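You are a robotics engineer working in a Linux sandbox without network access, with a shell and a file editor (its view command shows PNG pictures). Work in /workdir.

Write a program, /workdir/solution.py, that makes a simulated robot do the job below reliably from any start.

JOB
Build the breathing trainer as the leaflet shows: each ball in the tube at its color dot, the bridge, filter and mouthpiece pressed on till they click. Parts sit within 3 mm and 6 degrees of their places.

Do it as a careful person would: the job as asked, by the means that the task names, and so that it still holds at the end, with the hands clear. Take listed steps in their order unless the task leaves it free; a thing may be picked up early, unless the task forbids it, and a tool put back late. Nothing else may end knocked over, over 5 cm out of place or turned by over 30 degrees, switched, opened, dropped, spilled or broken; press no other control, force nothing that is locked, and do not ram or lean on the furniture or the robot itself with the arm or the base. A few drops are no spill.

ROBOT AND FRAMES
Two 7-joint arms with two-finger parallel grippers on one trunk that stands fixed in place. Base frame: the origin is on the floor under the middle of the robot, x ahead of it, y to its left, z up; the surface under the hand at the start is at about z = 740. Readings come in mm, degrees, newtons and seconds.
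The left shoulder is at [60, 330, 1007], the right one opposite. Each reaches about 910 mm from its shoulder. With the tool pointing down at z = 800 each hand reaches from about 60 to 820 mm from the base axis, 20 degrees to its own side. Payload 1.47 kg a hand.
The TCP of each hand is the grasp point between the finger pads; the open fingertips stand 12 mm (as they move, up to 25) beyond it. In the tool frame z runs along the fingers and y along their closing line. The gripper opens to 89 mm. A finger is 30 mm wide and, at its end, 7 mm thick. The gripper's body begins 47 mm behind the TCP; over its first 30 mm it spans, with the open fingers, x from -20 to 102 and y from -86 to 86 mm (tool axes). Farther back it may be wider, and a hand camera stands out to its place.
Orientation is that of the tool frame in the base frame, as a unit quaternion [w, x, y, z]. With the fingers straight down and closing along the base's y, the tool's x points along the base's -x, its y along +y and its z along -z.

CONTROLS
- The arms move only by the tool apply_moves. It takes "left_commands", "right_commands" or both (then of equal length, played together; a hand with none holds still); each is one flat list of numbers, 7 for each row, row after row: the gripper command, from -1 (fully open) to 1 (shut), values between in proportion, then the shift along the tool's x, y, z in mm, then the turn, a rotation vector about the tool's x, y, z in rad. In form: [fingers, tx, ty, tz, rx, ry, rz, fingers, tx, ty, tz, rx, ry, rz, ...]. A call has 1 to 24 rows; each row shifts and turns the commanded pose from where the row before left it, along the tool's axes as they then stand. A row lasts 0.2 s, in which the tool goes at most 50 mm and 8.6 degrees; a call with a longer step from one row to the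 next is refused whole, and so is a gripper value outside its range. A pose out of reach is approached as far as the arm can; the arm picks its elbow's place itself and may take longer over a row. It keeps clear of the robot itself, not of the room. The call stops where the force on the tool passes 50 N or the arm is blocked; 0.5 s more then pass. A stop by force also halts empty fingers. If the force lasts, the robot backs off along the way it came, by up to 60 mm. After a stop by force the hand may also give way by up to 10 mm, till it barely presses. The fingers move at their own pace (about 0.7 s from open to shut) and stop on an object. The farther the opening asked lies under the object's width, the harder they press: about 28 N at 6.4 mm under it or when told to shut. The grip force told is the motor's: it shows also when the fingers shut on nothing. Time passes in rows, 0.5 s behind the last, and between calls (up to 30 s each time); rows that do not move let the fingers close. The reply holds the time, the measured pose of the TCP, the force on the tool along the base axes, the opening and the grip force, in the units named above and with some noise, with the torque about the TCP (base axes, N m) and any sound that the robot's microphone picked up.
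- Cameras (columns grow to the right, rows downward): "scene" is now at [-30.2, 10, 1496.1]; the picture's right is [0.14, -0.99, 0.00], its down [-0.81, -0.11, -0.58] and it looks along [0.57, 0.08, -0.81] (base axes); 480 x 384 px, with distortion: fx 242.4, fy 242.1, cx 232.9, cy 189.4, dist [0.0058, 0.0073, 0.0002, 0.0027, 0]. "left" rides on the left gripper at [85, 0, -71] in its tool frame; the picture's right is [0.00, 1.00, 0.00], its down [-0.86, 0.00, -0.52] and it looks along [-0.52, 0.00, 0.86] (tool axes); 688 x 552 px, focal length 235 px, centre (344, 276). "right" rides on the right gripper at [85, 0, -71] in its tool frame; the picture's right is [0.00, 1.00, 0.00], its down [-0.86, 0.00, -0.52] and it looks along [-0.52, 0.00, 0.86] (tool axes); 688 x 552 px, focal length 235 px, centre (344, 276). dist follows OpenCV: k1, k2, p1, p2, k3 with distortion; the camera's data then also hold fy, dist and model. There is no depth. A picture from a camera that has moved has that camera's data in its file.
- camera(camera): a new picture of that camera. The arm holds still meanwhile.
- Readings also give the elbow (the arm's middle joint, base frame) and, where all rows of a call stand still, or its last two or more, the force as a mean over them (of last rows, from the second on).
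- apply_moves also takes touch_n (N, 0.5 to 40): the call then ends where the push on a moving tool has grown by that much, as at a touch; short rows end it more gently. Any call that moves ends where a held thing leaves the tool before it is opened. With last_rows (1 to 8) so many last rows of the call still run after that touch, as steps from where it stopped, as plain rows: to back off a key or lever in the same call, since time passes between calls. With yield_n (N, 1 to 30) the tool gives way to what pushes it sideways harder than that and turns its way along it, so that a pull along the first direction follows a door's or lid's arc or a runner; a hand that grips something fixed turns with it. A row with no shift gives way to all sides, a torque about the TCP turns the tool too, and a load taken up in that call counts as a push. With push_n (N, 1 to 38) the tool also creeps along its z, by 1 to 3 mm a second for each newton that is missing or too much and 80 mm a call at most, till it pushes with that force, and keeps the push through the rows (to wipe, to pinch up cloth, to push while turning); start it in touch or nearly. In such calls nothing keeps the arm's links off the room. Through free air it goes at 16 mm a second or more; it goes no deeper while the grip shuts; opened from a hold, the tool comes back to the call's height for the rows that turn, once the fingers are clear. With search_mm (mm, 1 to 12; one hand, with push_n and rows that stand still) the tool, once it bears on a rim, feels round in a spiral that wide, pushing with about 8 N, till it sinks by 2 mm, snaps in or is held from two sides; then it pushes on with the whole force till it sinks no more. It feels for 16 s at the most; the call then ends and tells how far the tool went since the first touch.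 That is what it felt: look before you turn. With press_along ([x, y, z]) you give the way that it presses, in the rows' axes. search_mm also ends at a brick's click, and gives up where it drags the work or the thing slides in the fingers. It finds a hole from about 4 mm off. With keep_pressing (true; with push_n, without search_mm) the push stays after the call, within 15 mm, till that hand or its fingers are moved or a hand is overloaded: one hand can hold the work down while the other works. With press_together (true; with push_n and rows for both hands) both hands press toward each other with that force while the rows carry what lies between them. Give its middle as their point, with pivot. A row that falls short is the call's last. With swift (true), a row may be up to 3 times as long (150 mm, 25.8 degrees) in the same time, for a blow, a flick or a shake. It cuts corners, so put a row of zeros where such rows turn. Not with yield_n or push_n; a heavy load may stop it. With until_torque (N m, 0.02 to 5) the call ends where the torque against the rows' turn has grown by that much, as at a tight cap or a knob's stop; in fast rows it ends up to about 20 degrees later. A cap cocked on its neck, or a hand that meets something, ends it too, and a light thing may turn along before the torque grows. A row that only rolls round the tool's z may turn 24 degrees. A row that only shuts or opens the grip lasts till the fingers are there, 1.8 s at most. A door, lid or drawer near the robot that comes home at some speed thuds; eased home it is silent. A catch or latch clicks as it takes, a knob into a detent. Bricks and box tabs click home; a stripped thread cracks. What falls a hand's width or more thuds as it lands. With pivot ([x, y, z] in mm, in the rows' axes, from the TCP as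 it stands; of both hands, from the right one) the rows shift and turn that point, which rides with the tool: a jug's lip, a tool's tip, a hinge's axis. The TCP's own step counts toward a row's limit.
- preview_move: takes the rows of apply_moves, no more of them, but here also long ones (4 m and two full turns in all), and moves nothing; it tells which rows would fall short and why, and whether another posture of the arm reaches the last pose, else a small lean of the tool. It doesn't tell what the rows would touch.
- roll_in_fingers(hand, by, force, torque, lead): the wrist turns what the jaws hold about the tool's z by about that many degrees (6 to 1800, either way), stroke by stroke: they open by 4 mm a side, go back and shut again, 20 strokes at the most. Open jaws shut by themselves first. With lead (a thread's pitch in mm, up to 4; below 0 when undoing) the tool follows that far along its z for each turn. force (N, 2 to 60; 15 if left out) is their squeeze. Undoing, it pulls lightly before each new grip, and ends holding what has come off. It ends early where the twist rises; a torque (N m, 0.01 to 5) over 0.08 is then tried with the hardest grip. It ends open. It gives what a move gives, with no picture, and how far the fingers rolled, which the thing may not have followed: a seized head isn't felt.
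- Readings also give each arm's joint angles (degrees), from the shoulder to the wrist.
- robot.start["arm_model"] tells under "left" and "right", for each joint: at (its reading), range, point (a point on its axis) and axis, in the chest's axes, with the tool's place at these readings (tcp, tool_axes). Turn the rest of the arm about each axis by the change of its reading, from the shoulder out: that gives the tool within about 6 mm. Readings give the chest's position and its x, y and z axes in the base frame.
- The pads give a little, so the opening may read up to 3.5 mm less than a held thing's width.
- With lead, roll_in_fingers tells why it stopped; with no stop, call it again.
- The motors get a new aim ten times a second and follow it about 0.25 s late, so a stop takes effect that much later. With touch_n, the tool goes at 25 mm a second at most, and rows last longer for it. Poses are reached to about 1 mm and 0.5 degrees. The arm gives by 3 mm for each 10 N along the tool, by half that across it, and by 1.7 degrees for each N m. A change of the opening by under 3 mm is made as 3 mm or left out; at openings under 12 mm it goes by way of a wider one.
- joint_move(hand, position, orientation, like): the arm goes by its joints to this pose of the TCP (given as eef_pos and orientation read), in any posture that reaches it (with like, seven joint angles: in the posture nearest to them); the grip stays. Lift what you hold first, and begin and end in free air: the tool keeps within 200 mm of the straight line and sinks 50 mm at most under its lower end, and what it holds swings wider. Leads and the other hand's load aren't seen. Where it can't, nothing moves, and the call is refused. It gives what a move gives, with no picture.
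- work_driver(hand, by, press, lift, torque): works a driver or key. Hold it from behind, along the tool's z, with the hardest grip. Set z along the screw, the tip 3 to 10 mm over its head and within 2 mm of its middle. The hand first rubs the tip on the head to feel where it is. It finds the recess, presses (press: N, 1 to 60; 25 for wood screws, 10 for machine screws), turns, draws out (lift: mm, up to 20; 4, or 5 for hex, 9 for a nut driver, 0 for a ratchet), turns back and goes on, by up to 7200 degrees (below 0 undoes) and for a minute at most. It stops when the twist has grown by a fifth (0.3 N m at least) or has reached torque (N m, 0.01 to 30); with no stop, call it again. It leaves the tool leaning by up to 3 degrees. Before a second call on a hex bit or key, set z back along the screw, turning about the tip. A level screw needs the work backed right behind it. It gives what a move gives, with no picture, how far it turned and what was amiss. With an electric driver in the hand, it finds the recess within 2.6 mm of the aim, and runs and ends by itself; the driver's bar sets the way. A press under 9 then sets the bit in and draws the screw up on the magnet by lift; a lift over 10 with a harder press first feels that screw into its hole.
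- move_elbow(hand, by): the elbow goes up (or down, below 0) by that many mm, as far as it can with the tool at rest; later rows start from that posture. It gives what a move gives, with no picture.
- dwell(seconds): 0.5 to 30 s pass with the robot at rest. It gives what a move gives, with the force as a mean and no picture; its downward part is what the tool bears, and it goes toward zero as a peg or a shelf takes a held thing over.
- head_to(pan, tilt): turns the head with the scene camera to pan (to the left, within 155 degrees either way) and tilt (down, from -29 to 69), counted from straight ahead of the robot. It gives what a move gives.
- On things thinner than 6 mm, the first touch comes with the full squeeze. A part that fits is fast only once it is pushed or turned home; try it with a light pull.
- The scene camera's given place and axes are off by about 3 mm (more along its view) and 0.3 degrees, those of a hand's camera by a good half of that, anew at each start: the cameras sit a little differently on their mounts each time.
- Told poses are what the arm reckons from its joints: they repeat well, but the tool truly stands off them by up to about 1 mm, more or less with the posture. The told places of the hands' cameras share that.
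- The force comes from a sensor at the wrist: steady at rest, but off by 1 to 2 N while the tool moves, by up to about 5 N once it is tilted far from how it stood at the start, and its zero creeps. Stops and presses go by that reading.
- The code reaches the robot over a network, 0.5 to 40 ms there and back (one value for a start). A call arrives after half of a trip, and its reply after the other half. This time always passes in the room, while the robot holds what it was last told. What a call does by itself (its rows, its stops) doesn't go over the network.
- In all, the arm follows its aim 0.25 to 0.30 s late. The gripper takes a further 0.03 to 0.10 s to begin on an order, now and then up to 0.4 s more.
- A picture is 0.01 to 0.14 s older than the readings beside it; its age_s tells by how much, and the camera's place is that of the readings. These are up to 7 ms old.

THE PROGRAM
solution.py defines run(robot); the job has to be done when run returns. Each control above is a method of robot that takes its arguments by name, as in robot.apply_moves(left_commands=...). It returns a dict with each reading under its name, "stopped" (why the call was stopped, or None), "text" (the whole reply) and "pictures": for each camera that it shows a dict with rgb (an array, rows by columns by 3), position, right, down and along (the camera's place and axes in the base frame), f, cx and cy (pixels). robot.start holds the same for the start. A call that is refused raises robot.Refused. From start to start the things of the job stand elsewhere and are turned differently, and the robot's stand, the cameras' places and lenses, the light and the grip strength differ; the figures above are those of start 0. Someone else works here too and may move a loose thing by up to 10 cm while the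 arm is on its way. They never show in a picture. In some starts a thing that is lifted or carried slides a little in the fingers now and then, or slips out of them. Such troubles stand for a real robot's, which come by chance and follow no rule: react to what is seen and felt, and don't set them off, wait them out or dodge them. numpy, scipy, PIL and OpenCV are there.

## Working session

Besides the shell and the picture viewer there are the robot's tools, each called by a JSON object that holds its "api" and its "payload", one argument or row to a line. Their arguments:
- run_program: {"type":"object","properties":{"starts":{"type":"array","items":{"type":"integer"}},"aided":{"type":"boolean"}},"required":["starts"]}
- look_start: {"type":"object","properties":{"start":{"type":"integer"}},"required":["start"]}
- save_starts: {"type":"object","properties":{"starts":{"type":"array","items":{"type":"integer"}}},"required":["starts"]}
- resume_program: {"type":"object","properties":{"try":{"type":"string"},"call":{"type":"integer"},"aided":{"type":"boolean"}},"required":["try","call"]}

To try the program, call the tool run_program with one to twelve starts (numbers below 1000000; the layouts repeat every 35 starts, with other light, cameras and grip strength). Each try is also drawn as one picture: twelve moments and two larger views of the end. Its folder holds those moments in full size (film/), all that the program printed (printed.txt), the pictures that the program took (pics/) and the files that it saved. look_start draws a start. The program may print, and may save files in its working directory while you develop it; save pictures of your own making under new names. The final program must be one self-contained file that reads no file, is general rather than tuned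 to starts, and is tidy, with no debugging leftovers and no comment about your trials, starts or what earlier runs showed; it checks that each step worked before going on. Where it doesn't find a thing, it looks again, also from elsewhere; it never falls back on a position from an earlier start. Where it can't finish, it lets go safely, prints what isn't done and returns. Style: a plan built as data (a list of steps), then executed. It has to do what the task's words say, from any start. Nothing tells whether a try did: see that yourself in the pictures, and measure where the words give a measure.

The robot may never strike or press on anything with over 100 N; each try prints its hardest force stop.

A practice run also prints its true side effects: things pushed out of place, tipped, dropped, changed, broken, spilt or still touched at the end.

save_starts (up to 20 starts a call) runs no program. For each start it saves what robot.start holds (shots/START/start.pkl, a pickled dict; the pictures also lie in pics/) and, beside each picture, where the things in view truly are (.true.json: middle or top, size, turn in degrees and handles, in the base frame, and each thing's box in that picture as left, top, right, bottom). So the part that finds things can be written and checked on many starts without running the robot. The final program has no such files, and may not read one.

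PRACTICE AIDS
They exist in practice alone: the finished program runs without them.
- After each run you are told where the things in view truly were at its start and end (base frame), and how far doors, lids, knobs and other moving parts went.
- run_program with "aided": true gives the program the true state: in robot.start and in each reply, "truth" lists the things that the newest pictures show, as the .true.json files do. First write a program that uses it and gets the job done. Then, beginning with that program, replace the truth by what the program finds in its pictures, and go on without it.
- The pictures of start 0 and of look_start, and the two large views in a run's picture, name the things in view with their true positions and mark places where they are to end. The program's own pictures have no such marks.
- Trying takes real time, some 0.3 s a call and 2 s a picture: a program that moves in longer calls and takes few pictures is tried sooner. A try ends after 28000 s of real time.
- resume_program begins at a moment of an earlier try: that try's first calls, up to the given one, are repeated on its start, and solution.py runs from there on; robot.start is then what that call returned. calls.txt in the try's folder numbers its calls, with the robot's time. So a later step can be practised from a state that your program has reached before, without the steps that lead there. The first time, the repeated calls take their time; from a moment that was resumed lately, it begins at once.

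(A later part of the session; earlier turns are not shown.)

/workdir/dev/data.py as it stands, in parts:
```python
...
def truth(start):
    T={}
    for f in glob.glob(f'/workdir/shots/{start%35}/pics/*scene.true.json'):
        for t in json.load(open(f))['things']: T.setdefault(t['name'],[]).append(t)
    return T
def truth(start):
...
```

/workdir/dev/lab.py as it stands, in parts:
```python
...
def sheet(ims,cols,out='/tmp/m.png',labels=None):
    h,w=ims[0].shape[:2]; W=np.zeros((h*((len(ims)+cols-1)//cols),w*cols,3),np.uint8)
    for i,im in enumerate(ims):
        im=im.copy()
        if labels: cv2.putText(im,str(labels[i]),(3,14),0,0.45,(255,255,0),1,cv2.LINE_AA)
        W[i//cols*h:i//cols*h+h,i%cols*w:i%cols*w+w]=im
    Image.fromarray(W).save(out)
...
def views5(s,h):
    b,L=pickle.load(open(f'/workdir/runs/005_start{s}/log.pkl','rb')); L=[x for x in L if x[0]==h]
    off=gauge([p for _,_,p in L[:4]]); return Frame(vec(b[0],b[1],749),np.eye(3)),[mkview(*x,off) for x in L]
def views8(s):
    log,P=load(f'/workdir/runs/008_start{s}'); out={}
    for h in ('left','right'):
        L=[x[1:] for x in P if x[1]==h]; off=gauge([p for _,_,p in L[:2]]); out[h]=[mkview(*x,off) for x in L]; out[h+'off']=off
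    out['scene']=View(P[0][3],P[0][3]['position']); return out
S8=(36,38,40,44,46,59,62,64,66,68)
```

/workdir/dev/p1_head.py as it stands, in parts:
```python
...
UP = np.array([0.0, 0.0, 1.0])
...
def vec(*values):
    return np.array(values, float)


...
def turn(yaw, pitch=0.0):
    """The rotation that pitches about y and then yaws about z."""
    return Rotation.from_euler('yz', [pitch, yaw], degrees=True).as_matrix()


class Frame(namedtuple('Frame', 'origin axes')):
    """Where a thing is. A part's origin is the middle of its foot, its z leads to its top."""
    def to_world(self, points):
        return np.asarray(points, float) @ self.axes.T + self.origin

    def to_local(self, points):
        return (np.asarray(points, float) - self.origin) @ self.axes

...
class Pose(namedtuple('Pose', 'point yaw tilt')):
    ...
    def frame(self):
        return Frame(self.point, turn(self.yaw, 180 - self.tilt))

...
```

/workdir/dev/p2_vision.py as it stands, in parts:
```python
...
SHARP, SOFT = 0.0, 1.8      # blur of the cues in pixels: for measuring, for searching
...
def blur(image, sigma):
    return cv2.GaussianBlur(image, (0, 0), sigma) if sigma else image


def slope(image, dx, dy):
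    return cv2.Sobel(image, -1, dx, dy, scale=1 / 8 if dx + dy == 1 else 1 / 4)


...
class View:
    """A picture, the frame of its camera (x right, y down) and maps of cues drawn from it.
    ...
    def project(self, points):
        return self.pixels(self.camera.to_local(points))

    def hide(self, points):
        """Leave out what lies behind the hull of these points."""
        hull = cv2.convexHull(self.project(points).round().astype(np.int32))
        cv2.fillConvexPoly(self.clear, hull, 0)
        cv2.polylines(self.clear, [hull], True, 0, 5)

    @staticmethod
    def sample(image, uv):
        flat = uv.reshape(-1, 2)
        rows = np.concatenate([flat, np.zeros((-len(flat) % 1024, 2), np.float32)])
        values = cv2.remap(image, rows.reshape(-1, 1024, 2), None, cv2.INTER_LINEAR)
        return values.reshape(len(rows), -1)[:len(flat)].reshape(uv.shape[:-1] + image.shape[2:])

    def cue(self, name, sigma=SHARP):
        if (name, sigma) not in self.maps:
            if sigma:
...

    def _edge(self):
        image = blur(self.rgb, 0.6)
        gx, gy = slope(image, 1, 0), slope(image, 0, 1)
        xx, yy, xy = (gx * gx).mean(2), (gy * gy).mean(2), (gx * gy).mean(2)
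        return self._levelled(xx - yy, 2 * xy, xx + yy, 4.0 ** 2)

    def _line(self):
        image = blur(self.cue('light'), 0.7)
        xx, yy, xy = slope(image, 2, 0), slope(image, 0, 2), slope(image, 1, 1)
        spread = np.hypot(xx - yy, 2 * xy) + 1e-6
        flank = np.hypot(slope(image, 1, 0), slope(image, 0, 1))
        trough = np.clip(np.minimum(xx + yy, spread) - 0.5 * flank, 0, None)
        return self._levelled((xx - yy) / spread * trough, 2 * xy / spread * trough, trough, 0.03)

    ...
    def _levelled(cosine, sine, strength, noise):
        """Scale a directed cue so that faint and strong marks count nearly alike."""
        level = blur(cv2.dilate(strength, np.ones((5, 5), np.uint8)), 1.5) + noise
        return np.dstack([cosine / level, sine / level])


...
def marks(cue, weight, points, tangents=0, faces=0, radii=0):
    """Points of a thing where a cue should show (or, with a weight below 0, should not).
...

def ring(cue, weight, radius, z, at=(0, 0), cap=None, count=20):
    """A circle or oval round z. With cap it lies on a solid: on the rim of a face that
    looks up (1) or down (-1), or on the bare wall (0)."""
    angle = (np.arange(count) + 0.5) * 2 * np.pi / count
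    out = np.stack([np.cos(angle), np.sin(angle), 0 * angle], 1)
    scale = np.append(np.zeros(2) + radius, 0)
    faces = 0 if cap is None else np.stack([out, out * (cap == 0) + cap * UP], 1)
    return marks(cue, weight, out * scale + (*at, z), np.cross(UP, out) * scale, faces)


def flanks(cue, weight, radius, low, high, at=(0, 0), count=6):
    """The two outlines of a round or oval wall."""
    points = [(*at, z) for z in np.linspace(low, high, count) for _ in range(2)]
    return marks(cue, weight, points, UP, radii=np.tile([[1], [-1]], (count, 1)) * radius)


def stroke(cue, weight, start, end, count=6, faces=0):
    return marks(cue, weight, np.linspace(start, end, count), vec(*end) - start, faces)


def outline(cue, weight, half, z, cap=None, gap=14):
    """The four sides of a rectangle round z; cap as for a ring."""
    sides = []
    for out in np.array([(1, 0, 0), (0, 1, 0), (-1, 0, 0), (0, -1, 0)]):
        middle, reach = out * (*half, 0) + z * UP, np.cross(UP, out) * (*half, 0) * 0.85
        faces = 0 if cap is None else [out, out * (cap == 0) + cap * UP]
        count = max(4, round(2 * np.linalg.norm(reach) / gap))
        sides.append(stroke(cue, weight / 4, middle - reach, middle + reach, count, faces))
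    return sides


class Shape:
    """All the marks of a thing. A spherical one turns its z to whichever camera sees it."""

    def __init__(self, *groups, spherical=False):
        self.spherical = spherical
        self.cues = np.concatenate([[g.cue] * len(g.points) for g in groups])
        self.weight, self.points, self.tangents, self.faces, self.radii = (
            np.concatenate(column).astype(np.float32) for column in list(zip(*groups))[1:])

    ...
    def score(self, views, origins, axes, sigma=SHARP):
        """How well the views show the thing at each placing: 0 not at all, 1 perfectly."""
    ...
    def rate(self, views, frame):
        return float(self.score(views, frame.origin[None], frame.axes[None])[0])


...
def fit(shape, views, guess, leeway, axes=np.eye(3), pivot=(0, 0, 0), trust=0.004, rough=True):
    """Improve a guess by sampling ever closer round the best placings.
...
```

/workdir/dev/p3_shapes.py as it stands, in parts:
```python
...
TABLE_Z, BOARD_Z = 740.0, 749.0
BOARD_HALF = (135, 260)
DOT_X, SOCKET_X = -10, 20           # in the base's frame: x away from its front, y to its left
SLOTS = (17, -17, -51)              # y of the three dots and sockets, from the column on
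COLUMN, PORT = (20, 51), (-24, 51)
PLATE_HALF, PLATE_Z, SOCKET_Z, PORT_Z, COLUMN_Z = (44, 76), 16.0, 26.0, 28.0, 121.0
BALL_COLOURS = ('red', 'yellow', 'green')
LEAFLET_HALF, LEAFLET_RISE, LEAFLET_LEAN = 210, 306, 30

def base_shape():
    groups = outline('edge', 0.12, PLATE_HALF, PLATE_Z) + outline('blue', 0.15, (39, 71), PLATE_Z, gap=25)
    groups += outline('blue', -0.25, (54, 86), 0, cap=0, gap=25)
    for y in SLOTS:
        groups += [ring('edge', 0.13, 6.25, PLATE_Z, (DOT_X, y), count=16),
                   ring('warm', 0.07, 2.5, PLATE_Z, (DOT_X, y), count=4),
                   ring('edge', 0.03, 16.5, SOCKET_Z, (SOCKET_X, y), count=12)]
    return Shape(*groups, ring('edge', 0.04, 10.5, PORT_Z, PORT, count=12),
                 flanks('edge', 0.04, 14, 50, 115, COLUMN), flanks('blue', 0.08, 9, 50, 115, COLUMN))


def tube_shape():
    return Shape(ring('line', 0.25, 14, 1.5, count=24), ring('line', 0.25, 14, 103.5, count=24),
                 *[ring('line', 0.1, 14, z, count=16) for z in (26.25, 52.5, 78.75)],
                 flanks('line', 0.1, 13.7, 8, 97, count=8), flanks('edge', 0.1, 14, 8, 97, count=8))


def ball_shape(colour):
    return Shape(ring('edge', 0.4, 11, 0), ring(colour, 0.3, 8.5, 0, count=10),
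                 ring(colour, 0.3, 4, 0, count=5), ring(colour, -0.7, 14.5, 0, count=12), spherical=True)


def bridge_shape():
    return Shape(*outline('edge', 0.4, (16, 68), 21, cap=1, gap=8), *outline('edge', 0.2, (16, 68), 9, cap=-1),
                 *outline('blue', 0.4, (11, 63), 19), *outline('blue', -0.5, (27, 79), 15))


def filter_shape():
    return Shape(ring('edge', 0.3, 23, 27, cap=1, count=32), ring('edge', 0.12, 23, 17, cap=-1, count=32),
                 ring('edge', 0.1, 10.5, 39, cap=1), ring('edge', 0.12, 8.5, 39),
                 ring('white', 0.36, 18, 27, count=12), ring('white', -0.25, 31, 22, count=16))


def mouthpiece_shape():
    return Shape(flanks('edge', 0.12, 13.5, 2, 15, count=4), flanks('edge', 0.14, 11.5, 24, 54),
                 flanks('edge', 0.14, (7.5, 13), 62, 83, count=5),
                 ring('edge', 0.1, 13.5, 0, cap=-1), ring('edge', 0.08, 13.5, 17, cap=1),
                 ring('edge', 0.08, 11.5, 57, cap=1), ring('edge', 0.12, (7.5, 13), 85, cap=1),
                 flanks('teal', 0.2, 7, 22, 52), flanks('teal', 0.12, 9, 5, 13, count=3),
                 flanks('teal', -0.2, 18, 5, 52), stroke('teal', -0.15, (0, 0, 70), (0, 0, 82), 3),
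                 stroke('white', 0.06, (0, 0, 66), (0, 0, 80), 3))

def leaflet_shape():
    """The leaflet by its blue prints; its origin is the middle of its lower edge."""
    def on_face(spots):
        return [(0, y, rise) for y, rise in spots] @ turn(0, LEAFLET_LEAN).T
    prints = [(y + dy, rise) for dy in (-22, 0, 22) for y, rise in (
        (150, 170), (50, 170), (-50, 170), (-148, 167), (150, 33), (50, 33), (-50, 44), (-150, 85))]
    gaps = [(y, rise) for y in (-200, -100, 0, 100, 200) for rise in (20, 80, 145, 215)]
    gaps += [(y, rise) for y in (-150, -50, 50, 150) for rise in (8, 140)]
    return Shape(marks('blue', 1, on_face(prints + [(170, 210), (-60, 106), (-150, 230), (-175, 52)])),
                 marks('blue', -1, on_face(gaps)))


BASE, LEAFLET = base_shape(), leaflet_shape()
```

View /tmp/m.png

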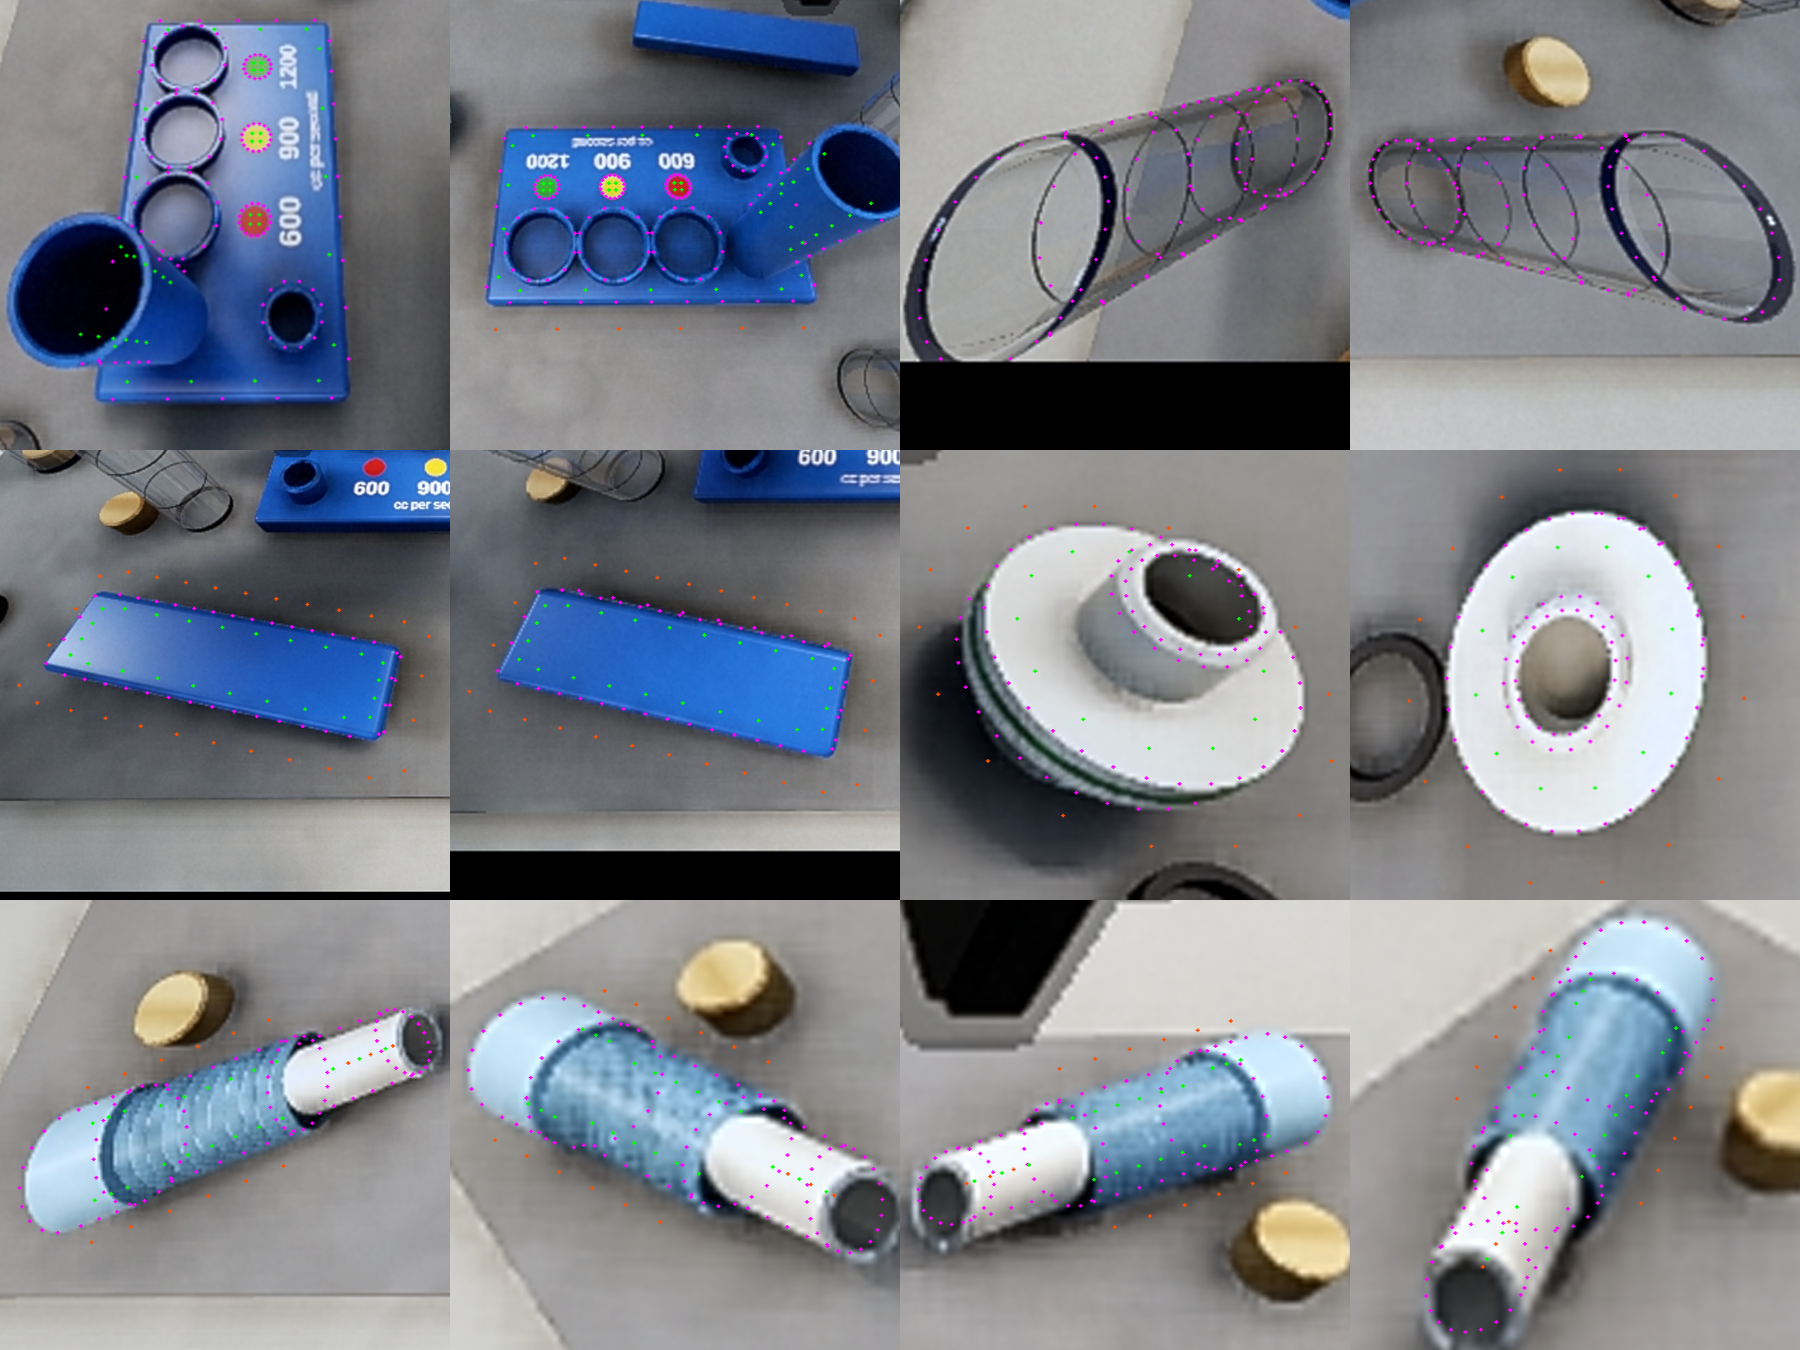

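```bash
cd /workdir; python - <<'E'
p='/workdir/dev/p2_vision.py'; s=open(p).read()
old=s[s.index("    def _line(self):"):s.index("    @staticmethod\n    def _levelled")]
new='''    def _line(self, width=1.0):
        image = blur(self.cue('light'), 0.7 * width)
        xx, yy, xy = slope(image, 2, 0), slope(image, 0, 2), slope(image, 1, 1)
        spread = np.hypot(xx - yy, 2 * xy) + 1e-6
        flank = np.hypot(slope(image, 1, 0), slope(image, 0, 1)) / width
        trough = np.clip(np.minimum(xx + yy, spread) - 0.5 * flank, 0, None)
        return self._levelled((xx - yy) / spread * trough, 2 * xy / spread * trough, trough, 0.03 / width ** 2)

    def _band(self):
        return self._line(2.5)

'''
open(p,'w').write(s.replace(old,new))
E
cat > /tmp/t.py <<'E'
from lab import *
from scipy.ndimage import maximum_filter
TUBE,BR,FI,MO=tube_shape(),bridge_shape(),filter_shape(),mouthpiece_shape()
DOTS=Shape(*[ring('edge',.3,6.25,16,(-10,y),count=24) for y in SLOTS])
sets={'base':[],'tube':[],'bridge':[],'filter':[]}
for s in (0,1,2):
    T=truth(s)
    for h in ('left','right'):
        B,V=views5(s,h)
        m=fit(DOTS,V,B,[1.5,1.5,1.5,0,0,.5],trust=.001); dz=m.frame.origin[2]-749; print(s,h,m.frame.origin-B.origin,round(m.frame.yaw,2),round(m.score,2))
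        sets['base'].append((V,m.frame))
        near=lambda F:[v for v in V if np.linalg.norm(v.camera.origin-F.origin)<300]
        if h=='left':
            for t in T['air tube']:
                F=Frame(vec(*t['centre'][:2],749+dz),np.eye(3))
                if len(near(F))>3: sets['tube'].append((near(F),fit(TUBE,near(F),F,[1.5,1.5,0,0,0,0]).frame))
        else:
            t=T['air filter'][0]; F=Frame(vec(*t['centre'][:2],749+dz),np.eye(3)); sets['filter'].append((V,fit(FI,V,F,[1,1,0,0,0,0]).frame))
        t=T['top bridge'][0]; F=Frame(vec(*t['centre'][:2],749+dz),turn(t['yaw']+90)); sets['bridge'].append((V,fit(BR,V,F,[1,1,0,0,0,1]).frame))
def scan(name,key,make,As,Bs,n=3):
    M=np.zeros((len(As),len(Bs)))
    for j,b in enumerate(Bs):
        for i,a in enumerate(As):
            g=make(a,b); g=g if isinstance(g,list) else [g]; sh=Shape(*g)
            M[i,j]=np.mean([sh.rate(V[:9],F) for V,F in sets[key]])
    pk=np.argwhere(M==maximum_filter(M,3)); pk=sorted(pk,key=lambda p:-M[tuple(p)])[:n]
    print(name,[(round(float(As[i]),2),round(float(Bs[j]),2),round(float(M[i,j]),2)) for i,j in pk],flush=True)
R=np.arange
scan('dot','base',lambda r,z:[ring('edge',.3,r,z,(-10,y)) for y in SLOTS],R(5.5,7,.25),[16])
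scan('socket','base',lambda r,z:[ring('edge',.3,r,z,(20,y)) for y in SLOTS],R(13,18.5,.5),R(22,28,1))
scan('port','base',lambda r,z:ring('edge',1,r,z,PORT),R(6.5,12.5,.5),R(24,31,1))
scan('plate x','base',lambda a,z:[stroke('edge',.5,(s*a,-60,z),(s*a,60,z),12) for s in (1,-1)],R(41,46,.5),R(10,18,1))
scan('plate y','base',lambda a,z:[stroke('edge',.5,(-35,s*a,z),(35,s*a,z),12) for s in (1,-1)],R(73,78,.5),R(10,18,1))
scan('column','base',lambda r,z:ring('edge',1,r,z,COLUMN),R(11,16,.5),R(118,124,1))
scan('bridge x','bridge',lambda a,z:[stroke('edge',.5,(s*a,-60,z),(s*a,60,z),12) for s in (1,-1)],R(13,18,.5),R(14,23,1))
scan('disc','filter',lambda r,z:ring('edge',1,r,z,cap=1),R(21,25,.5),R(21,29,1))
scan('nipple','filter',lambda r,z:ring('edge',1,r,z),R(7,12,.5),R(35,41,1))
scan('tube low','tube',lambda r,z:ring('line',1,r,z),R(12.5,15.5,.5),R(-1,6,1))
scan('tube rings','tube',lambda r,z:ring('line',1,r,z),R(13,15,.5),R(20,85,1.5),5)
scan('tube top','tube',lambda r,z:ring('band',1,r,z),R(12,15.5,.5),R(100,107,1))
scan('tube flank','tube',lambda r,z:flanks('line',1,r,8,97,count=12),R(11,16,.25),[0])
scan('tube flank e','tube',lambda r,z:flanks('edge',1,r,8,97,count=12),R(11,16,.25),[0])
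E
time dev/py /tmp/t.py
```

```text
0 left [ 0.72 -0.27 -1.12] -0.1 0.71
0 right [ 0.44 -0.21 -0.66] -0.08 0.74
1 left [-0.02 -0.04 -0.97] -0.17 0.73
1 right [ 0.36 -0.05 -1.85] -0.03 0.7
2 left [ 0.09  0.56 -1.8 ] 0.06 0.73
2 right [0.08 0.29 0.13] 0.04 0.77
dot [(5.75, 16.0, 0.78)]
socket [(15.0, 25.0, 0.46)]
port [(7.5, 29.0, 0.53)]
plate x [(44.0, 14.0, 0.58)]
plate y [(75.5, 15.0, 0.55)]
column [(12.0, 122.0, 0.54)]
bridge x [(15.5, 20.0, 0.69)]
disc [(23.5, 25.0, 0.65)]
nipple [(7.5, 40.0, 0.64), (11.5, 40.0, 0.11)]
tube low [(14.0, 2.0, 0.27), (12.5, 5.0, 0.11)]
tube rings [(14.0, 53.0, 0.25), (14.0, 80.0, 0.22), (14.0, 26.0, 0.17), (14.0, 60.5, 0.04), (14.0, 39.5, 0.03)]
tube top [(14.0, 103.0, 0.59)]
tube flank [(13.75, 0.0, 0.18), (11.75, 0.0, 0.17), (15.25, 0.0, 0.02)]
tube flank e [(14.25, 0.0, 0.36), (11.0, 0.0, 0.17)]
real	0m22.200s
user	0m19.113s
sys	0m2.816s
```

```bash
cd /workdir; sed -i "s/ring('edge',.3,6.25,16/ring('edge',.3,5.8,16/; s/R(5.5,7,.25),\[16\]/R(5.3,6.5,.1),[16]/; s/R(13,18.5,.5),R(22,28,1)/R(14,18.5,.25),R(22,27,.5)/; s/R(6.5,12.5,.5),R(24,31,1)/R(6.5,12.5,.25),R(26,31,.5)/; s/R(21,25,.5),R(21,29,1)/R(22,24.5,.25),R(22,28,.5)/; s/R(7,12,.5),R(35,41,1)/R(7,12,.25),R(37,41,.5)/;  s/R(13,18,.5),R(14,23,1)/R(14.5,17,.25),R(17,22,.5)/; s/R(20,85,1.5)/R(23,83,.5)/; s/R(100,107,1)/R(100,106,.5)/; s/R(-1,6,1)/R(-1,4,.5)/" /tmp/t.py; time dev/py /tmp/t.py
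```

```text
0 left [ 0.68 -0.28 -1.11] -0.09 0.75
0 right [ 0.37 -0.17 -0.52] 0.01 0.79
1 left [-0.15 -0.03 -0.65] -0.12 0.77
1 right [ 0.38 -0.01 -1.49] 0.07 0.74
2 left [ 0.    0.53 -1.79] 0.11 0.77
2 right [0.03 0.31 0.28] 0.13 0.82
dot [(5.8, 16.0, 0.78)]
socket [(15.25, 24.5, 0.46)]
port [(7.5, 29.0, 0.54)]
plate x [(44.0, 14.0, 0.58)]
plate y [(75.5, 15.0, 0.55)]
column [(12.0, 122.0, 0.53)]
bridge x [(15.75, 20.0, 0.7)]
disc [(23.5, 25.0, 0.64)]
nipple [(7.25, 40.0, 0.65), (11.25, 40.0, 0.11)]
tube low [(14.0, 2.5, 0.28)]
tube rings [(14.0, 53.0, 0.25), (14.0, 79.5, 0.24), (14.5, 26.5, 0.19), (14.0, 60.0, 0.04), (14.0, 40.0, 0.04)]
tube top [(14.0, 103.0, 0.56)]
tube flank [(13.75, 0.0, 0.18), (11.75, 0.0, 0.17), (15.25, 0.0, 0.02)]
tube flank e [(14.25, 0.0, 0.37), (11.0, 0.0, 0.17)]
real	0m23.760s
user	0m20.859s
sys	0m2.740s
```

```bash
cd /workdir; python - <<'E'
p='/workdir/dev/p2_vision.py'; s=open(p).read()
old=s[s.index("def ring("):s.index("def flanks(")]
new='''def rim_faces(out, show):
    """Where a rim shows: 'always', on the 'near' or the 'far' side of its wall (whose
    normal is out), or as the rim of a solid 'top' or 'bottom'."""
    level = np.zeros_like(out)
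    return np.stack({'always': (level, level), 'near': (out, out), 'far': (-out, -out),
                     'top': (out, level + UP), 'bottom': (out, level - UP)}[show], -2)


def ring(cue, weight, radius, z, show='always', at=(0, 0), count=20):
    """A circle or an oval round z."""
    angle = (np.arange(count) + 0.5) * 2 * np.pi / count
    out = np.stack([np.cos(angle), np.sin(angle), 0 * angle], 1)
    scale = np.append(np.zeros(2) + radius, 0)
    return marks(cue, weight, out * scale + (*at, z), np.cross(UP, out) * scale, rim_faces(out, show))


'''
s=s.replace(old,new)
old=s[s.index("def outline("):s.index("class Shape")]
new='''def outline(cue, weight, half, z, show='always', gap=14):
    """The four sides of a rectangle round z."""
    sides = []
    for out in np.array([(1, 0, 0), (0, 1, 0), (-1, 0, 0), (0, -1, 0)], float):
        middle, reach = out * (*half, 0) + z * UP, np.cross(UP, out) * (*half, 0) * 0.85
        count = max(4, round(2 * np.linalg.norm(reach) / gap))
        sides.append(stroke(cue, weight / 4, middle - reach, middle + reach, count, rim_faces(out, show)))
    return sides


'''
s=s.replace(old,new); open(p,'w').write(s)
p='/workdir/dev/p3_shapes.py'; s=open(p).read()
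old=s[s.index("def base_shape"):s.index("def leaflet_shape")]
new='''def base_shape():
    groups = [*outline('edge', 0.16, (43.7, 75.5), 14.7, 'far'), *outline('blue', 0.15, (39, 71), PLATE_Z, gap=25),
              *outline('blue', -0.25, (54, 86), 0, 'near', gap=25),
              ring('edge', 0.06, 7.5, PORT_Z, at=PORT, count=12), flanks('blue', 0.08, 9, 50, 115, COLUMN)]
    for y in SLOTS:
        groups += [ring('edge', 0.13, 5.8, PLATE_Z, at=(DOT_X, y), count=16),
                   ring('warm', 0.07, 2.5, PLATE_Z, at=(DOT_X, y), count=4),
                   ring('edge', 0.03, 15.25, SOCKET_Z, at=(SOCKET_X, y), count=12)]
    return Shape(*groups)


def tube_shape():
    return Shape(*[ring(cue, 0.13, 14, z, count=24) for cue in ('line', 'band') for z in (2, 103)],
                 *[ring('line', 0.09, 14, z, count=16) for z in (26.25, 52.5, 78.75)],
                 flanks('line', 0.07, 13.75, 8, 97, count=8), flanks('edge', 0.14, 14.2, 8, 97, count=8))


def ball_shape(colour):
    return Shape(ring('edge', 0.4, 11, 0), ring(colour, 0.3, 8.5, 0, count=10),
                 ring(colour, 0.3, 4, 0, count=5), ring(colour, -0.7, 14.5, 0, count=12), spherical=True)


def bridge_shape():
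    return Shape(*outline('edge', 0.5, (15.75, 67.75), 20, 'far', 8), *outline('edge', 0.4, (15.75, 67.75), 10, 'near', 8),
                 *outline('blue', 0.4, (11, 63), 19), *outline('blue', -0.5, (27, 79), 15))


def filter_shape():
    return Shape(ring('edge', 0.3, 23, 26, 'far', count=32), ring('edge', 0.2, 23, 18, 'near', count=32),
                 ring('edge', 0.2, 7.25, 39.3), ring('white', 0.36, 18, 27, count=12),
                 ring('white', -0.25, 31, 22, count=16))


def mouthpiece_shape():
    return Shape(flanks('edge', 0.12, 13.5, 2, 15, count=4), flanks('edge', 0.14, 11.5, 24, 54),
                 flanks('edge', 0.14, (7.5, 13), 62, 83, count=5),
                 ring('edge', 0.1, 13.5, 0, 'bottom'), ring('edge', 0.08, 13.5, 17, 'near'),
                 ring('edge', 0.08, (7.5, 13), 57, 'near'), ring('edge', 0.12, (7.5, 13), 85, 'top'),
                 flanks('teal', 0.2, 7, 22, 52), flanks('teal', 0.12, 9, 5, 13, count=3),
                 flanks('teal', -0.2, 18, 5, 52), stroke('teal', -0.15, (0, 0, 70), (0, 0, 82), 3),
                 stroke('white', 0.06, (0, 0, 66), (0, 0, 80), 3))


'''
s=s.replace(old,new).replace("(44, 76), 16.0, 26.0, 28.0, 121.0","(44, 76), 15.5, 24.0, 28.5, 121.0"); open(p,'w').write(s)
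s=open('/tmp/t.py').read()
s=s[:s.index("scan('dot'")].replace("5.8,16,(-10,y)","5.8,15.5,at=(-10,y)")
s+='''
scan('plate x far','base',lambda a,z:outline('edge',2,(a,75.5),z,'far')[::2],R(42,46,.25),R(12,17,.5))
scan('plate y far','base',lambda a,z:outline('edge',2,(44,a),z,'far')[1::2],R(74,78,.25),R(12,17,.5))
scan('bridge x far','bridge',lambda a,z:outline('edge',2,(a,67.5),z,'far')[::2],R(14.5,17,.25),R(17,22,.5))
scan('bridge y far','bridge',lambda a,z:outline('edge',2,(16,a),z,'far')[1::2],R(66,70,.25),R(17,22,.5))
scan('bridge x near','bridge',lambda a,z:outline('edge',2,(a,67.5),z,'near')[::2],[15.75],R(4,22,.5))
scan('bridge y near','bridge',lambda a,z:outline('edge',2,(16,a),z,'near')[1::2],[67.75],R(4,22,.5))
scan('disc far','filter',lambda r,z:ring('edge',2,r,z,'far'),R(22,24.5,.25),R(23,29,.5))
scan('disc near','filter',lambda r,z:ring('edge',2,r,z,'near'),[23],R(14,29,.5))
scan('disc line','filter',lambda r,z:ring('line',2,r,z,'near'),[23],R(14,29,.5))
scan('nipple','filter',lambda r,z:ring('edge',1,r,z),R(7,12,.25),R(37,41,.5))
scan('nipple fl','filter',lambda r,z:flanks('edge',1,r,30,38),R(9,13,.25),[0])
sets['m']=[]
for s in (0,1,2):
    t=truth(s)['hose mouthpiece'][0]; B,V=views5(s,'right'); c=[]
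    V=sorted(V,key=lambda v:np.linalg.norm(v.camera.origin-t['centre']))
    for y in range(0,360,15):
        A=turn(y,90); F=Frame(vec(*t['centre'])-A[:,2]*42,A); c.append((MO.score(V,F.origin[None],A[None],SOFT)[0],y,F))
    F=fit(MO,V,max(c)[2],[3,3,3,5,5,0],axes=max(c)[2].axes,pivot=(0,0,42)).frame
    ms=[fit(MO,V,Frame(F.origin,F.axes@turn(r)),[1,1,1,2,2,15],axes=F.axes,pivot=(0,0,42),rough=False) for r in range(0,180,30)]
    m=max(ms,key=lambda m:m.score); print(t['centre'],t['yaw'],t['tilt'],m.frame.to_world((0,0,42.5)),m.frame.lean,m.frame.axes[2],[round(m.score,2) for m in ms]); sets['m'].append((V,m.frame))
for z0 in range(1,85,7): scan(f'flank {z0}','m',lambda r,z:flanks('edge',1,r,z0,z0+6),R(6,15,.25),[0],2)
scan('tip','m',lambda a,b:flanks('edge',1,(a,b),66,82),R(5,11,.5),R(9,15,.5),2)
scan('rings near','m',lambda r,z:ring('edge',2,r,z,'near'),[13.5],R(-4,70,.5),6)
scan('rings near','m',lambda r,z:ring('edge',2,(7.5,12),z,'near'),[0],R(50,90,.5),6)
scan('rings far','m',lambda r,z:ring('edge',2,(7.5,12),z,'far'),[0],R(70,90,.5),6)
'''
open('/tmp/t.py','w').write(s)
E
time dev/py /tmp/t.py
```

```text
0 left [ 0.68 -0.28 -0.61] -0.09 0.75
0 right [ 0.38 -0.17 -0.04] 0.01 0.79
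1 left [-0.14 -0.03 -0.16] -0.12 0.77
1 right [ 0.39 -0.01 -1.03] 0.06 0.74
2 left [ 0.01  0.53 -1.3 ] 0.11 0.77
2 right [0.03 0.31 0.78] 0.13 0.82
plate x far [(44.25, 13.0, 0.51)]
plate y far [(75.25, 15.5, 0.52)]
bridge x far [(16.0, 18.5, 0.76)]
bridge y far [(68.0, 19.0, 0.53)]
bridge x near [(15.75, 20.5, 0.66), (15.75, 9.0, 0.47)]
bridge y near [(67.75, 8.5, 0.42), (67.75, 18.5, 0.42)]
disc far [(23.5, 24.0, 0.65)]
disc near [(23.0, 22.5, 0.72), (23.0, 15.0, 0.33)]
disc line [(23.0, 14.0, 0.21), (23.0, 19.5, 0.21)]
nipple [(7.5, 39.0, 0.69), (11.25, 39.0, 0.12)]
nipple fl [(10.75, 0.0, 0.06), (9.0, 0.0, 0.06)]
[590.0, -151.0, 762.0] -86.0 91 [ 590.55 -152.49  764.7 ] 85.16654064676736 [0.5  0.86 0.08] [0.56, 0.55, 0.56, 0.58, 0.58, 0.57]
[500.0, -52.0, 762.0] 55.0 91 [500.23 -53.02 762.68] 88.68771808979628 [-0.01  1.    0.02] [0.51, 0.51, 0.52, 0.52, 0.52, 0.5]
[533.0, -205.0, 762.0] 110.0 91 [ 534.17 -206.65  761.83] 91.01837012814609 [ 0.1   0.99 -0.02] [0.5, 0.49, 0.55, 0.56, 0.56, 0.51]
flank 1 [(14.0, 0.0, 0.4)]
flank 8 [(13.75, 0.0, 0.38), (10.25, 0.0, 0.05)]
flank 15 [(13.5, 0.0, 0.21), (6.0, 0.0, 0.08)]
flank 22 [(12.25, 0.0, 0.31), (7.25, 0.0, 0.09)]
flank 29 [(12.0, 0.0, 0.39), (7.25, 0.0, 0.14)]
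flank 36 [(12.0, 0.0, 0.37), (7.25, 0.0, 0.16)]
flank 43 [(12.25, 0.0, 0.3), (6.0, 0.0, 0.11)]
flank 50 [(12.25, 0.0, 0.25), (8.5, 0.0, 0.17)]
flank 57 [(8.75, 0.0, 0.32), (14.75, 0.0, 0.18)]
flank 64 [(8.5, 0.0, 0.43), (14.75, 0.0, 0.21)]
flank 71 [(8.5, 0.0, 0.4), (14.5, 0.0, 0.15)]
flank 78 [(7.25, 0.0, 0.24), (14.75, 0.0, 0.13)]
tip [(7.5, 13.0, 0.45)]
rings near [(13.5, 0.5, 0.45), (13.5, 17.0, 0.44), (13.5, 52.5, 0.06), (13.5, 59.0, 0.03), (13.5, 57.5, 0.02), (13.5, 24.0, 0.01)]
rings near [(0.0, 86.5, 0.26), (0.0, 57.5, 0.21), (0.0, 55.5, 0.16), (0.0, 50.0, 0.02), (0.0, 64.0, 0.01), (0.0, 71.5, 0.0)]
rings far [(0.0, 84.5, 0.13), (0.0, 70.0, 0.07), (0.0, 72.5, 0.07)]
real	0m45.043s
user	0m40.684s
sys	0m4.321s
```

```bash
cd /workdir; python - <<'E'
p='/workdir/dev/p3_shapes.py'; s=open(p).read()
old=s[s.index("def bridge_shape"):s.index("def leaflet_shape")]
new='''def bridge_shape():
    return Shape(*outline('edge', 0.45, (16, 68), 18.8, 'far', 8), *outline('edge', 0.3, (15.75, 67.75), 9, 'near', 8),
                 *outline('edge', 0.2, (15.75, 67.75), 20, 'near', 8),
                 *outline('blue', 0.4, (11, 63), 19), *outline('blue', -0.5, (27, 79), 15))


def filter_shape():
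    return Shape(ring('edge', 0.3, 23.4, 24.2, 'far', count=32), ring('edge', 0.2, 23, 22.5, 'near', count=32),
                 ring('edge', 0.1, 23, 15.3, 'near', count=32), ring('edge', 0.25, 7.5, 39),
                 ring('white', 0.3, 18, 25, count=12), ring('white', -0.2, 31, 20, count=16))


def mouthpiece_shape():
    return Shape(flanks('edge', 0.12, 13.75, 2, 15, count=4), flanks('edge', 0.14, 12, 24, 54),
                 flanks('edge', 0.14, (7.8, 13), 62, 83, count=5),
                 ring('edge', 0.12, 13.5, 0.3, 'bottom'), ring('edge', 0.1, 13.5, 17, 'near'),
                 ring('edge', 0.08, (7.8, 12.5), 57, 'near'), ring('edge', 0.12, (7.5, 12), 85.5, 'top'),
                 flanks('teal', 0.2, 7, 22, 52), flanks('teal', 0.12, 9, 5, 13, count=3),
                 flanks('teal', -0.2, 18, 5, 52), stroke('teal', -0.15, (0, 0, 70), (0, 0, 82), 3),
                 stroke('white', 0.06, (0, 0, 66), (0, 0, 80), 3))


def board_shape():
    inner, outer = np.subtract(BOARD_HALF, 9), np.add(BOARD_HALF, 14)
    return Shape(*outline('edge', 0.5, BOARD_HALF, 0, gap=20), *outline('white', 0.5, outer, -5, gap=30),
                 *outline('white', -0.5, inner, 0, gap=30))


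'''
s=s.replace(old,new).replace("BASE, LEAFLET = base_shape(), leaflet_shape()\n",'''# One way a thing may rest: its pitch, how high its middle then is, the yaws that look
# different, and how far a first guess may be off (shifts and turns in the base frame).
Rest = namedtuple('Rest', 'pitch height yaws leeway')
Thing = namedtuple('Thing', 'name shape size rests sure')


def yaws(period, step):
    return tuple(range(-period // 2, period // 2, step))


ROUND = (0,)
BOARD = Thing('board', board_shape(), (270, 520, 0), [Rest(0, 9, yaws(40, 4), (8, 8, 0, 0, 0, 2))], 0.3)
LEAFLET = Thing('leaflet', leaflet_shape(), (0, 420, 0), [Rest(0, 0, yaws(90, 6), (8, 8, 0, 0, 0, 3))], 0.4)
BASE = Thing('base', base_shape(), (88, 152, 0), [Rest(0, 0, yaws(360, 12), (4, 4, 1, 0, 0, 4))], 0.4)
TUBE = Thing('tube', tube_shape(), (28, 28, 105), [
    Rest(0, 52.5, ROUND, (2, 2, 1, 0, 0, 0)), Rest(90, 14, yaws(180, 12), (2, 2, 2, 2, 2, 3))], 0.14)
BRIDGE = Thing('bridge', bridge_shape(), (32, 136, 21), [Rest(0, 10.5, yaws(180, 12), (3, 3, 1, 0, 0, 3))], 0.4)
FILTER = Thing('filter', filter_shape(), (46, 46, 39), [Rest(0, 19.5, ROUND, (3, 3, 1, 0, 0, 0))], 0.4)
MOUTHPIECE = Thing('mouthpiece', mouthpiece_shape(), (27, 27, 85), [
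    Rest(0, 42.5, yaws(180, 45), (2, 2, 1, 0, 0, 25)), Rest(90, 14, yaws(360, 15), (3, 3, 3, 5, 5, 5))], 0.3)
BALLS = {colour: Thing(colour + ' ball', ball_shape(colour), (22, 22, 0), [Rest(0, 11, ROUND, (3, 3, 2, 0, 0, 0))], 0.45)
         for colour in BALL_COLOURS}


def middle(thing):
    return vec(0, 0, thing.size[2] / 2)


def search(thing, rest, views, spots, most=3):
    """The best separate matches of a thing resting on one of these spots, best first."""
    hubs = np.repeat(spots + rest.height * UP, len(rest.yaws), axis=0)
    headings = np.tile(vec(*rest.yaws), len(spots))
    chance = np.random.default_rng(0)
    jitter = vec(*rest.leeway[:2], 0, rest.leeway[5])
    for keep, share in ((60, 1.0), (30, 0.5), (most, 0.0)):
        if not len(hubs):
            return []
        axes = Rotation.from_euler('yz', np.stack([0 * headings + rest.pitch, headings], 1), degrees=True).as_matrix()
        origins = hubs - axes @ middle(thing)
        order = np.argsort(-thing.shape.score(views, origins, axes, SOFT))
        best = []
        while len(order) and len(best) < keep:
            best.append(order[0])
            order = order[np.linalg.norm(hubs[order] - hubs[order[0]], axis=1) > (6 if share else 20)]
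        steps = chance.normal(size=(len(best) * 60, 4)) * jitter * share
        hubs, headings = np.repeat(hubs[best], 60, 0) + steps[:, :3], np.repeat(headings[best], 60) + steps[:, 3]
    matches = [fit(thing.shape, views, Frame(origins[i], axes[i]), rest.leeway, pivot=middle(thing)) for i in best]
    return sorted(matches, key=lambda match: -match.score)
''')
open(p,'w').write(s)
p='/workdir/dev/p2_vision.py'; s=open(p).read()
s=s.replace('''    def _edge(self):''','''    def _busy(self):
        """Where the picture shows anything but bare table or board."""
        light = blur(self.cue('light'), 1.0)
        detail = abs(light - blur(light, 2.0))
        rough = (detail > 0.008 + 3 * np.median(detail)).astype(np.uint8)
        rough = cv2.morphologyEx(rough, cv2.MORPH_CLOSE, cv2.getStructuringElement(cv2.MORPH_ELLIPSE, (13, 13)))
        return np.maximum(rough, self.cue('tint') > 0.25)

    def _edge(self):''')
open(p,'w').write(s)
E
cat > dev/p4_ground.py <<'E'


# ------------------------------------------------------------------ the table

def lattice(centre, half, step, z):
    xs, ys = (np.arange(c - h, c + h, step) for c, h in zip(centre, half))
    return np.stack(np.meshgrid(xs, ys, [z], indexing='ij'), -1)[:, :, 0].astype(float)


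class Ground:
    """The table round the board as a grid of cells, and how high things stand on it."""

    CELL, HALF = 2.0, (330, 520)

    def __init__(self, board, leaflet):
        self.board = board
        self.floor = lattice(board.origin, self.HALF, self.CELL, TABLE_Z)
        self.on_board = (abs(board.to_local(self.floor)[..., :2]) <= BOARD_HALF).all(-1)
        self.floor[self.on_board, 2] = BOARD_Z
        self.fixed = self.floor[..., 2].astype(np.float32)
        if leaflet:
            depth, across = np.moveaxis(leaflet.to_local(self.floor)[..., :2], -1, 0)
            under = (depth > -3) & (depth < 200) & (abs(across) < LEAFLET_HALF + 4)
            rise = (depth + 6) / math.tan(math.radians(LEAFLET_LEAN))
            self.fixed[under] = TABLE_Z + rise[under].clip(0, 270)

    def clutter(self, views):
        """The cells that no view shows to be bare, and those that some view shows at all."""
        bare = seen = np.zeros(self.fixed.shape, bool)
        for view in views:
            uv = view.project(self.floor + 5 * UP)
            shown = view.sample(view.clear, uv) > 0.9
            bare, seen = bare | shown & (view.sample(view.cue('busy'), uv) < 0.3), seen | shown
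        return seen & ~bare, seen

    def spots(self, views, step):
        """The places on the floor where something may be."""
        taken = cv2.dilate(self.clutter(views)[0].astype(np.uint8), np.ones((5, 5), np.uint8)) > 0
        taken &= self.fixed < BOARD_Z + 5
        return self.floor[::step, ::step][taken[::step, ::step]]
E
cat > /tmp/t.py <<'E'
from lab import *
import time
ims=[]
for s in S8[:int(sys.argv[1])]:
    V=views8(s); T=truth(s); sc=[V['scene']]; t0=time.time()
    bc=np.array(T['trainer kit board'][0]['centre'])
    spots=lattice((520,0),(300,350),6,BOARD_Z).reshape(-1,3)
    spots=spots[View.sample(sc[0].cue('blue'),sc[0].project(spots+15*UP))>0.3]
    b=search(BASE,BASE.rests[0],sc,spots); t1=time.time()
    bo=search(BOARD,BOARD.rests[0],sc,lattice(b[0].frame.origin,(120,120),10,TABLE_Z).reshape(-1,3),1)
    bo2=fit(BOARD.shape,V['left']+V['right'],bo[0].frame,(4,4,0,0,0,1))
    le=search(LEAFLET,LEAFLET.rests[0],sc,lattice(bo[0].frame.origin+(230,0,0),(150,250),12,TABLE_Z).reshape(-1,3),2); t2=time.time()
    lt=T.get('breathing trainer leaflet')
    print(s,'base',b[0].frame.origin-bc-(18,0,0),round(b[0].frame.yaw,1),[round(m.score,2) for m in b],'board',bo2.frame.origin-bc,round(bo2.frame.yaw,1),round(bo[0].score,2),round(bo2.score,2),'leaf',lt and (le[0].frame.to_world((98,0,0))-lt[0]['centre'])[:2],lt and round(le[0].frame.yaw-90-lt[0]['yaw'],1),[round(m.score,2) for m in le],round(t1-t0,1),round(t2-t1,1))
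    G=Ground(bo2.frame,le[0].frame)
    c,seen=G.clutter(V['left']+V['right']); im=np.dstack([c*255,seen*90,(G.fixed-740).clip(0,25)*8]).astype(np.uint8)[::-1,::-1]; ims.append(np.ascontiguousarray(im))
    for th,tn,h in [(TUBE,'air tube','left'),(BRIDGE,'top bridge','left'),(FILTER,'air filter','right'),(MOUTHPIECE,'hose mouthpiece','right'),(BALLS['yellow'],'float ball','left'),(BALLS['red'],'float ball','right'),(BALLS['green'],'float ball','right')]:
        t0=time.time(); o=[]
        for rest in th.rests:
            sp=G.spots(V[h],3 if len(rest.yaws)>4 else 2)
            for m in search(th,rest,V[h],sp,4 if th is TUBE else 2):
                c=m.frame.to_world(middle(th)); e=min(np.linalg.norm(c-t['centre']) for t in T[tn])
                o.append(f"{'L' if rest.pitch else ''}{m.score:.2f}"+(f"({e:.1f})" if e<10 else ''))
        print('   ',th.name,' '.join(o),f'{time.time()-t0:.1f}s',len(sp))
sheet(ims,3)
E
time dev/py /tmp/t.py 3
```

```text
36 base [ 4.93 -3.29 -1.09] -2.1 [0.36, 0.2, 0.2] board [-1.47 -0.95 -1.  ] 0.0 0.48 0.48 leaf [ 3.41 -5.68] 0.3 [0.85, 0.85] 1.0 0.8
    tube 0.35(1.4) 0.31(1.4) 0.31(1.6) 0.12 L0.16 L0.13 L0.11 L0.10 6.2s 3660
    bridge 0.66(2.5) 0.38 3.3s 3660
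    filter 0.80(1.5) 0.29 0.9s 10242
    mouthpiece 0.23 0.21 L0.55(4.8) L0.39 11.8s 4608
    yellow ball 0.85(1.7) 0.20 0.4s 8044
    red ball 0.83(1.8) 0.43 0.5s 10242
    green ball 0.84(1.0) 0.36 0.5s 10242
38 base [-4.68 -0.72 -1.02] -0.3 [0.38, 0.23, 0.21] board [ 0.19  0.64 -1.  ] -0.1 0.52 0.44 leaf [-3.42 -3.47] -0.3 [0.76, 0.76] 0.8 0.8
    tube 0.31(1.8) 0.24(1.9) 0.23(1.9) 0.14 L0.26 L0.24 L0.22 L0.13 6.1s 3538
    bridge 0.74(1.8) 0.42 3.2s 3538
    filter 0.73(1.1) 0.29 0.9s 10716
    mouthpiece 0.46(1.7) 0.22 L0.31 L0.28 11.6s 4788
    yellow ball 0.80(2.7) 0.21 0.5s 7919
    red ball 0.84(1.1) 0.42 0.5s 10716
    green ball 0.78(1.3) 0.36 0.5s 10716
40 base [-0.95  0.01 -0.98] -1.1 [0.35, 0.21, 0.21] board [-0.14  0.16 -1.  ] -0.2 0.53 0.48 leaf [-0.54 -2.25] -0.7 [0.88, 0.88] 1.0 0.9
    tube 0.28(1.0) 0.23(0.6) 0.22(0.5) 0.11 L0.17 L0.13 L0.13 L0.10 6.4s 3487
    bridge 0.73(0.9) 0.47 3.3s 3487
    filter 0.83(0.7) 0.34 0.9s 10555
    mouthpiece 0.24 0.23 L0.49(5.8) L0.43 11.6s 4722
    yellow ball 0.87(0.8) 0.24 0.4s 7726
    red ball 0.85(0.8) 0.41 0.5s 10555
    green ball 0.81(0.7) 0.35 0.5s 10555
real	1m19.040s
user	1m20.926s
sys	0m2.342s
```

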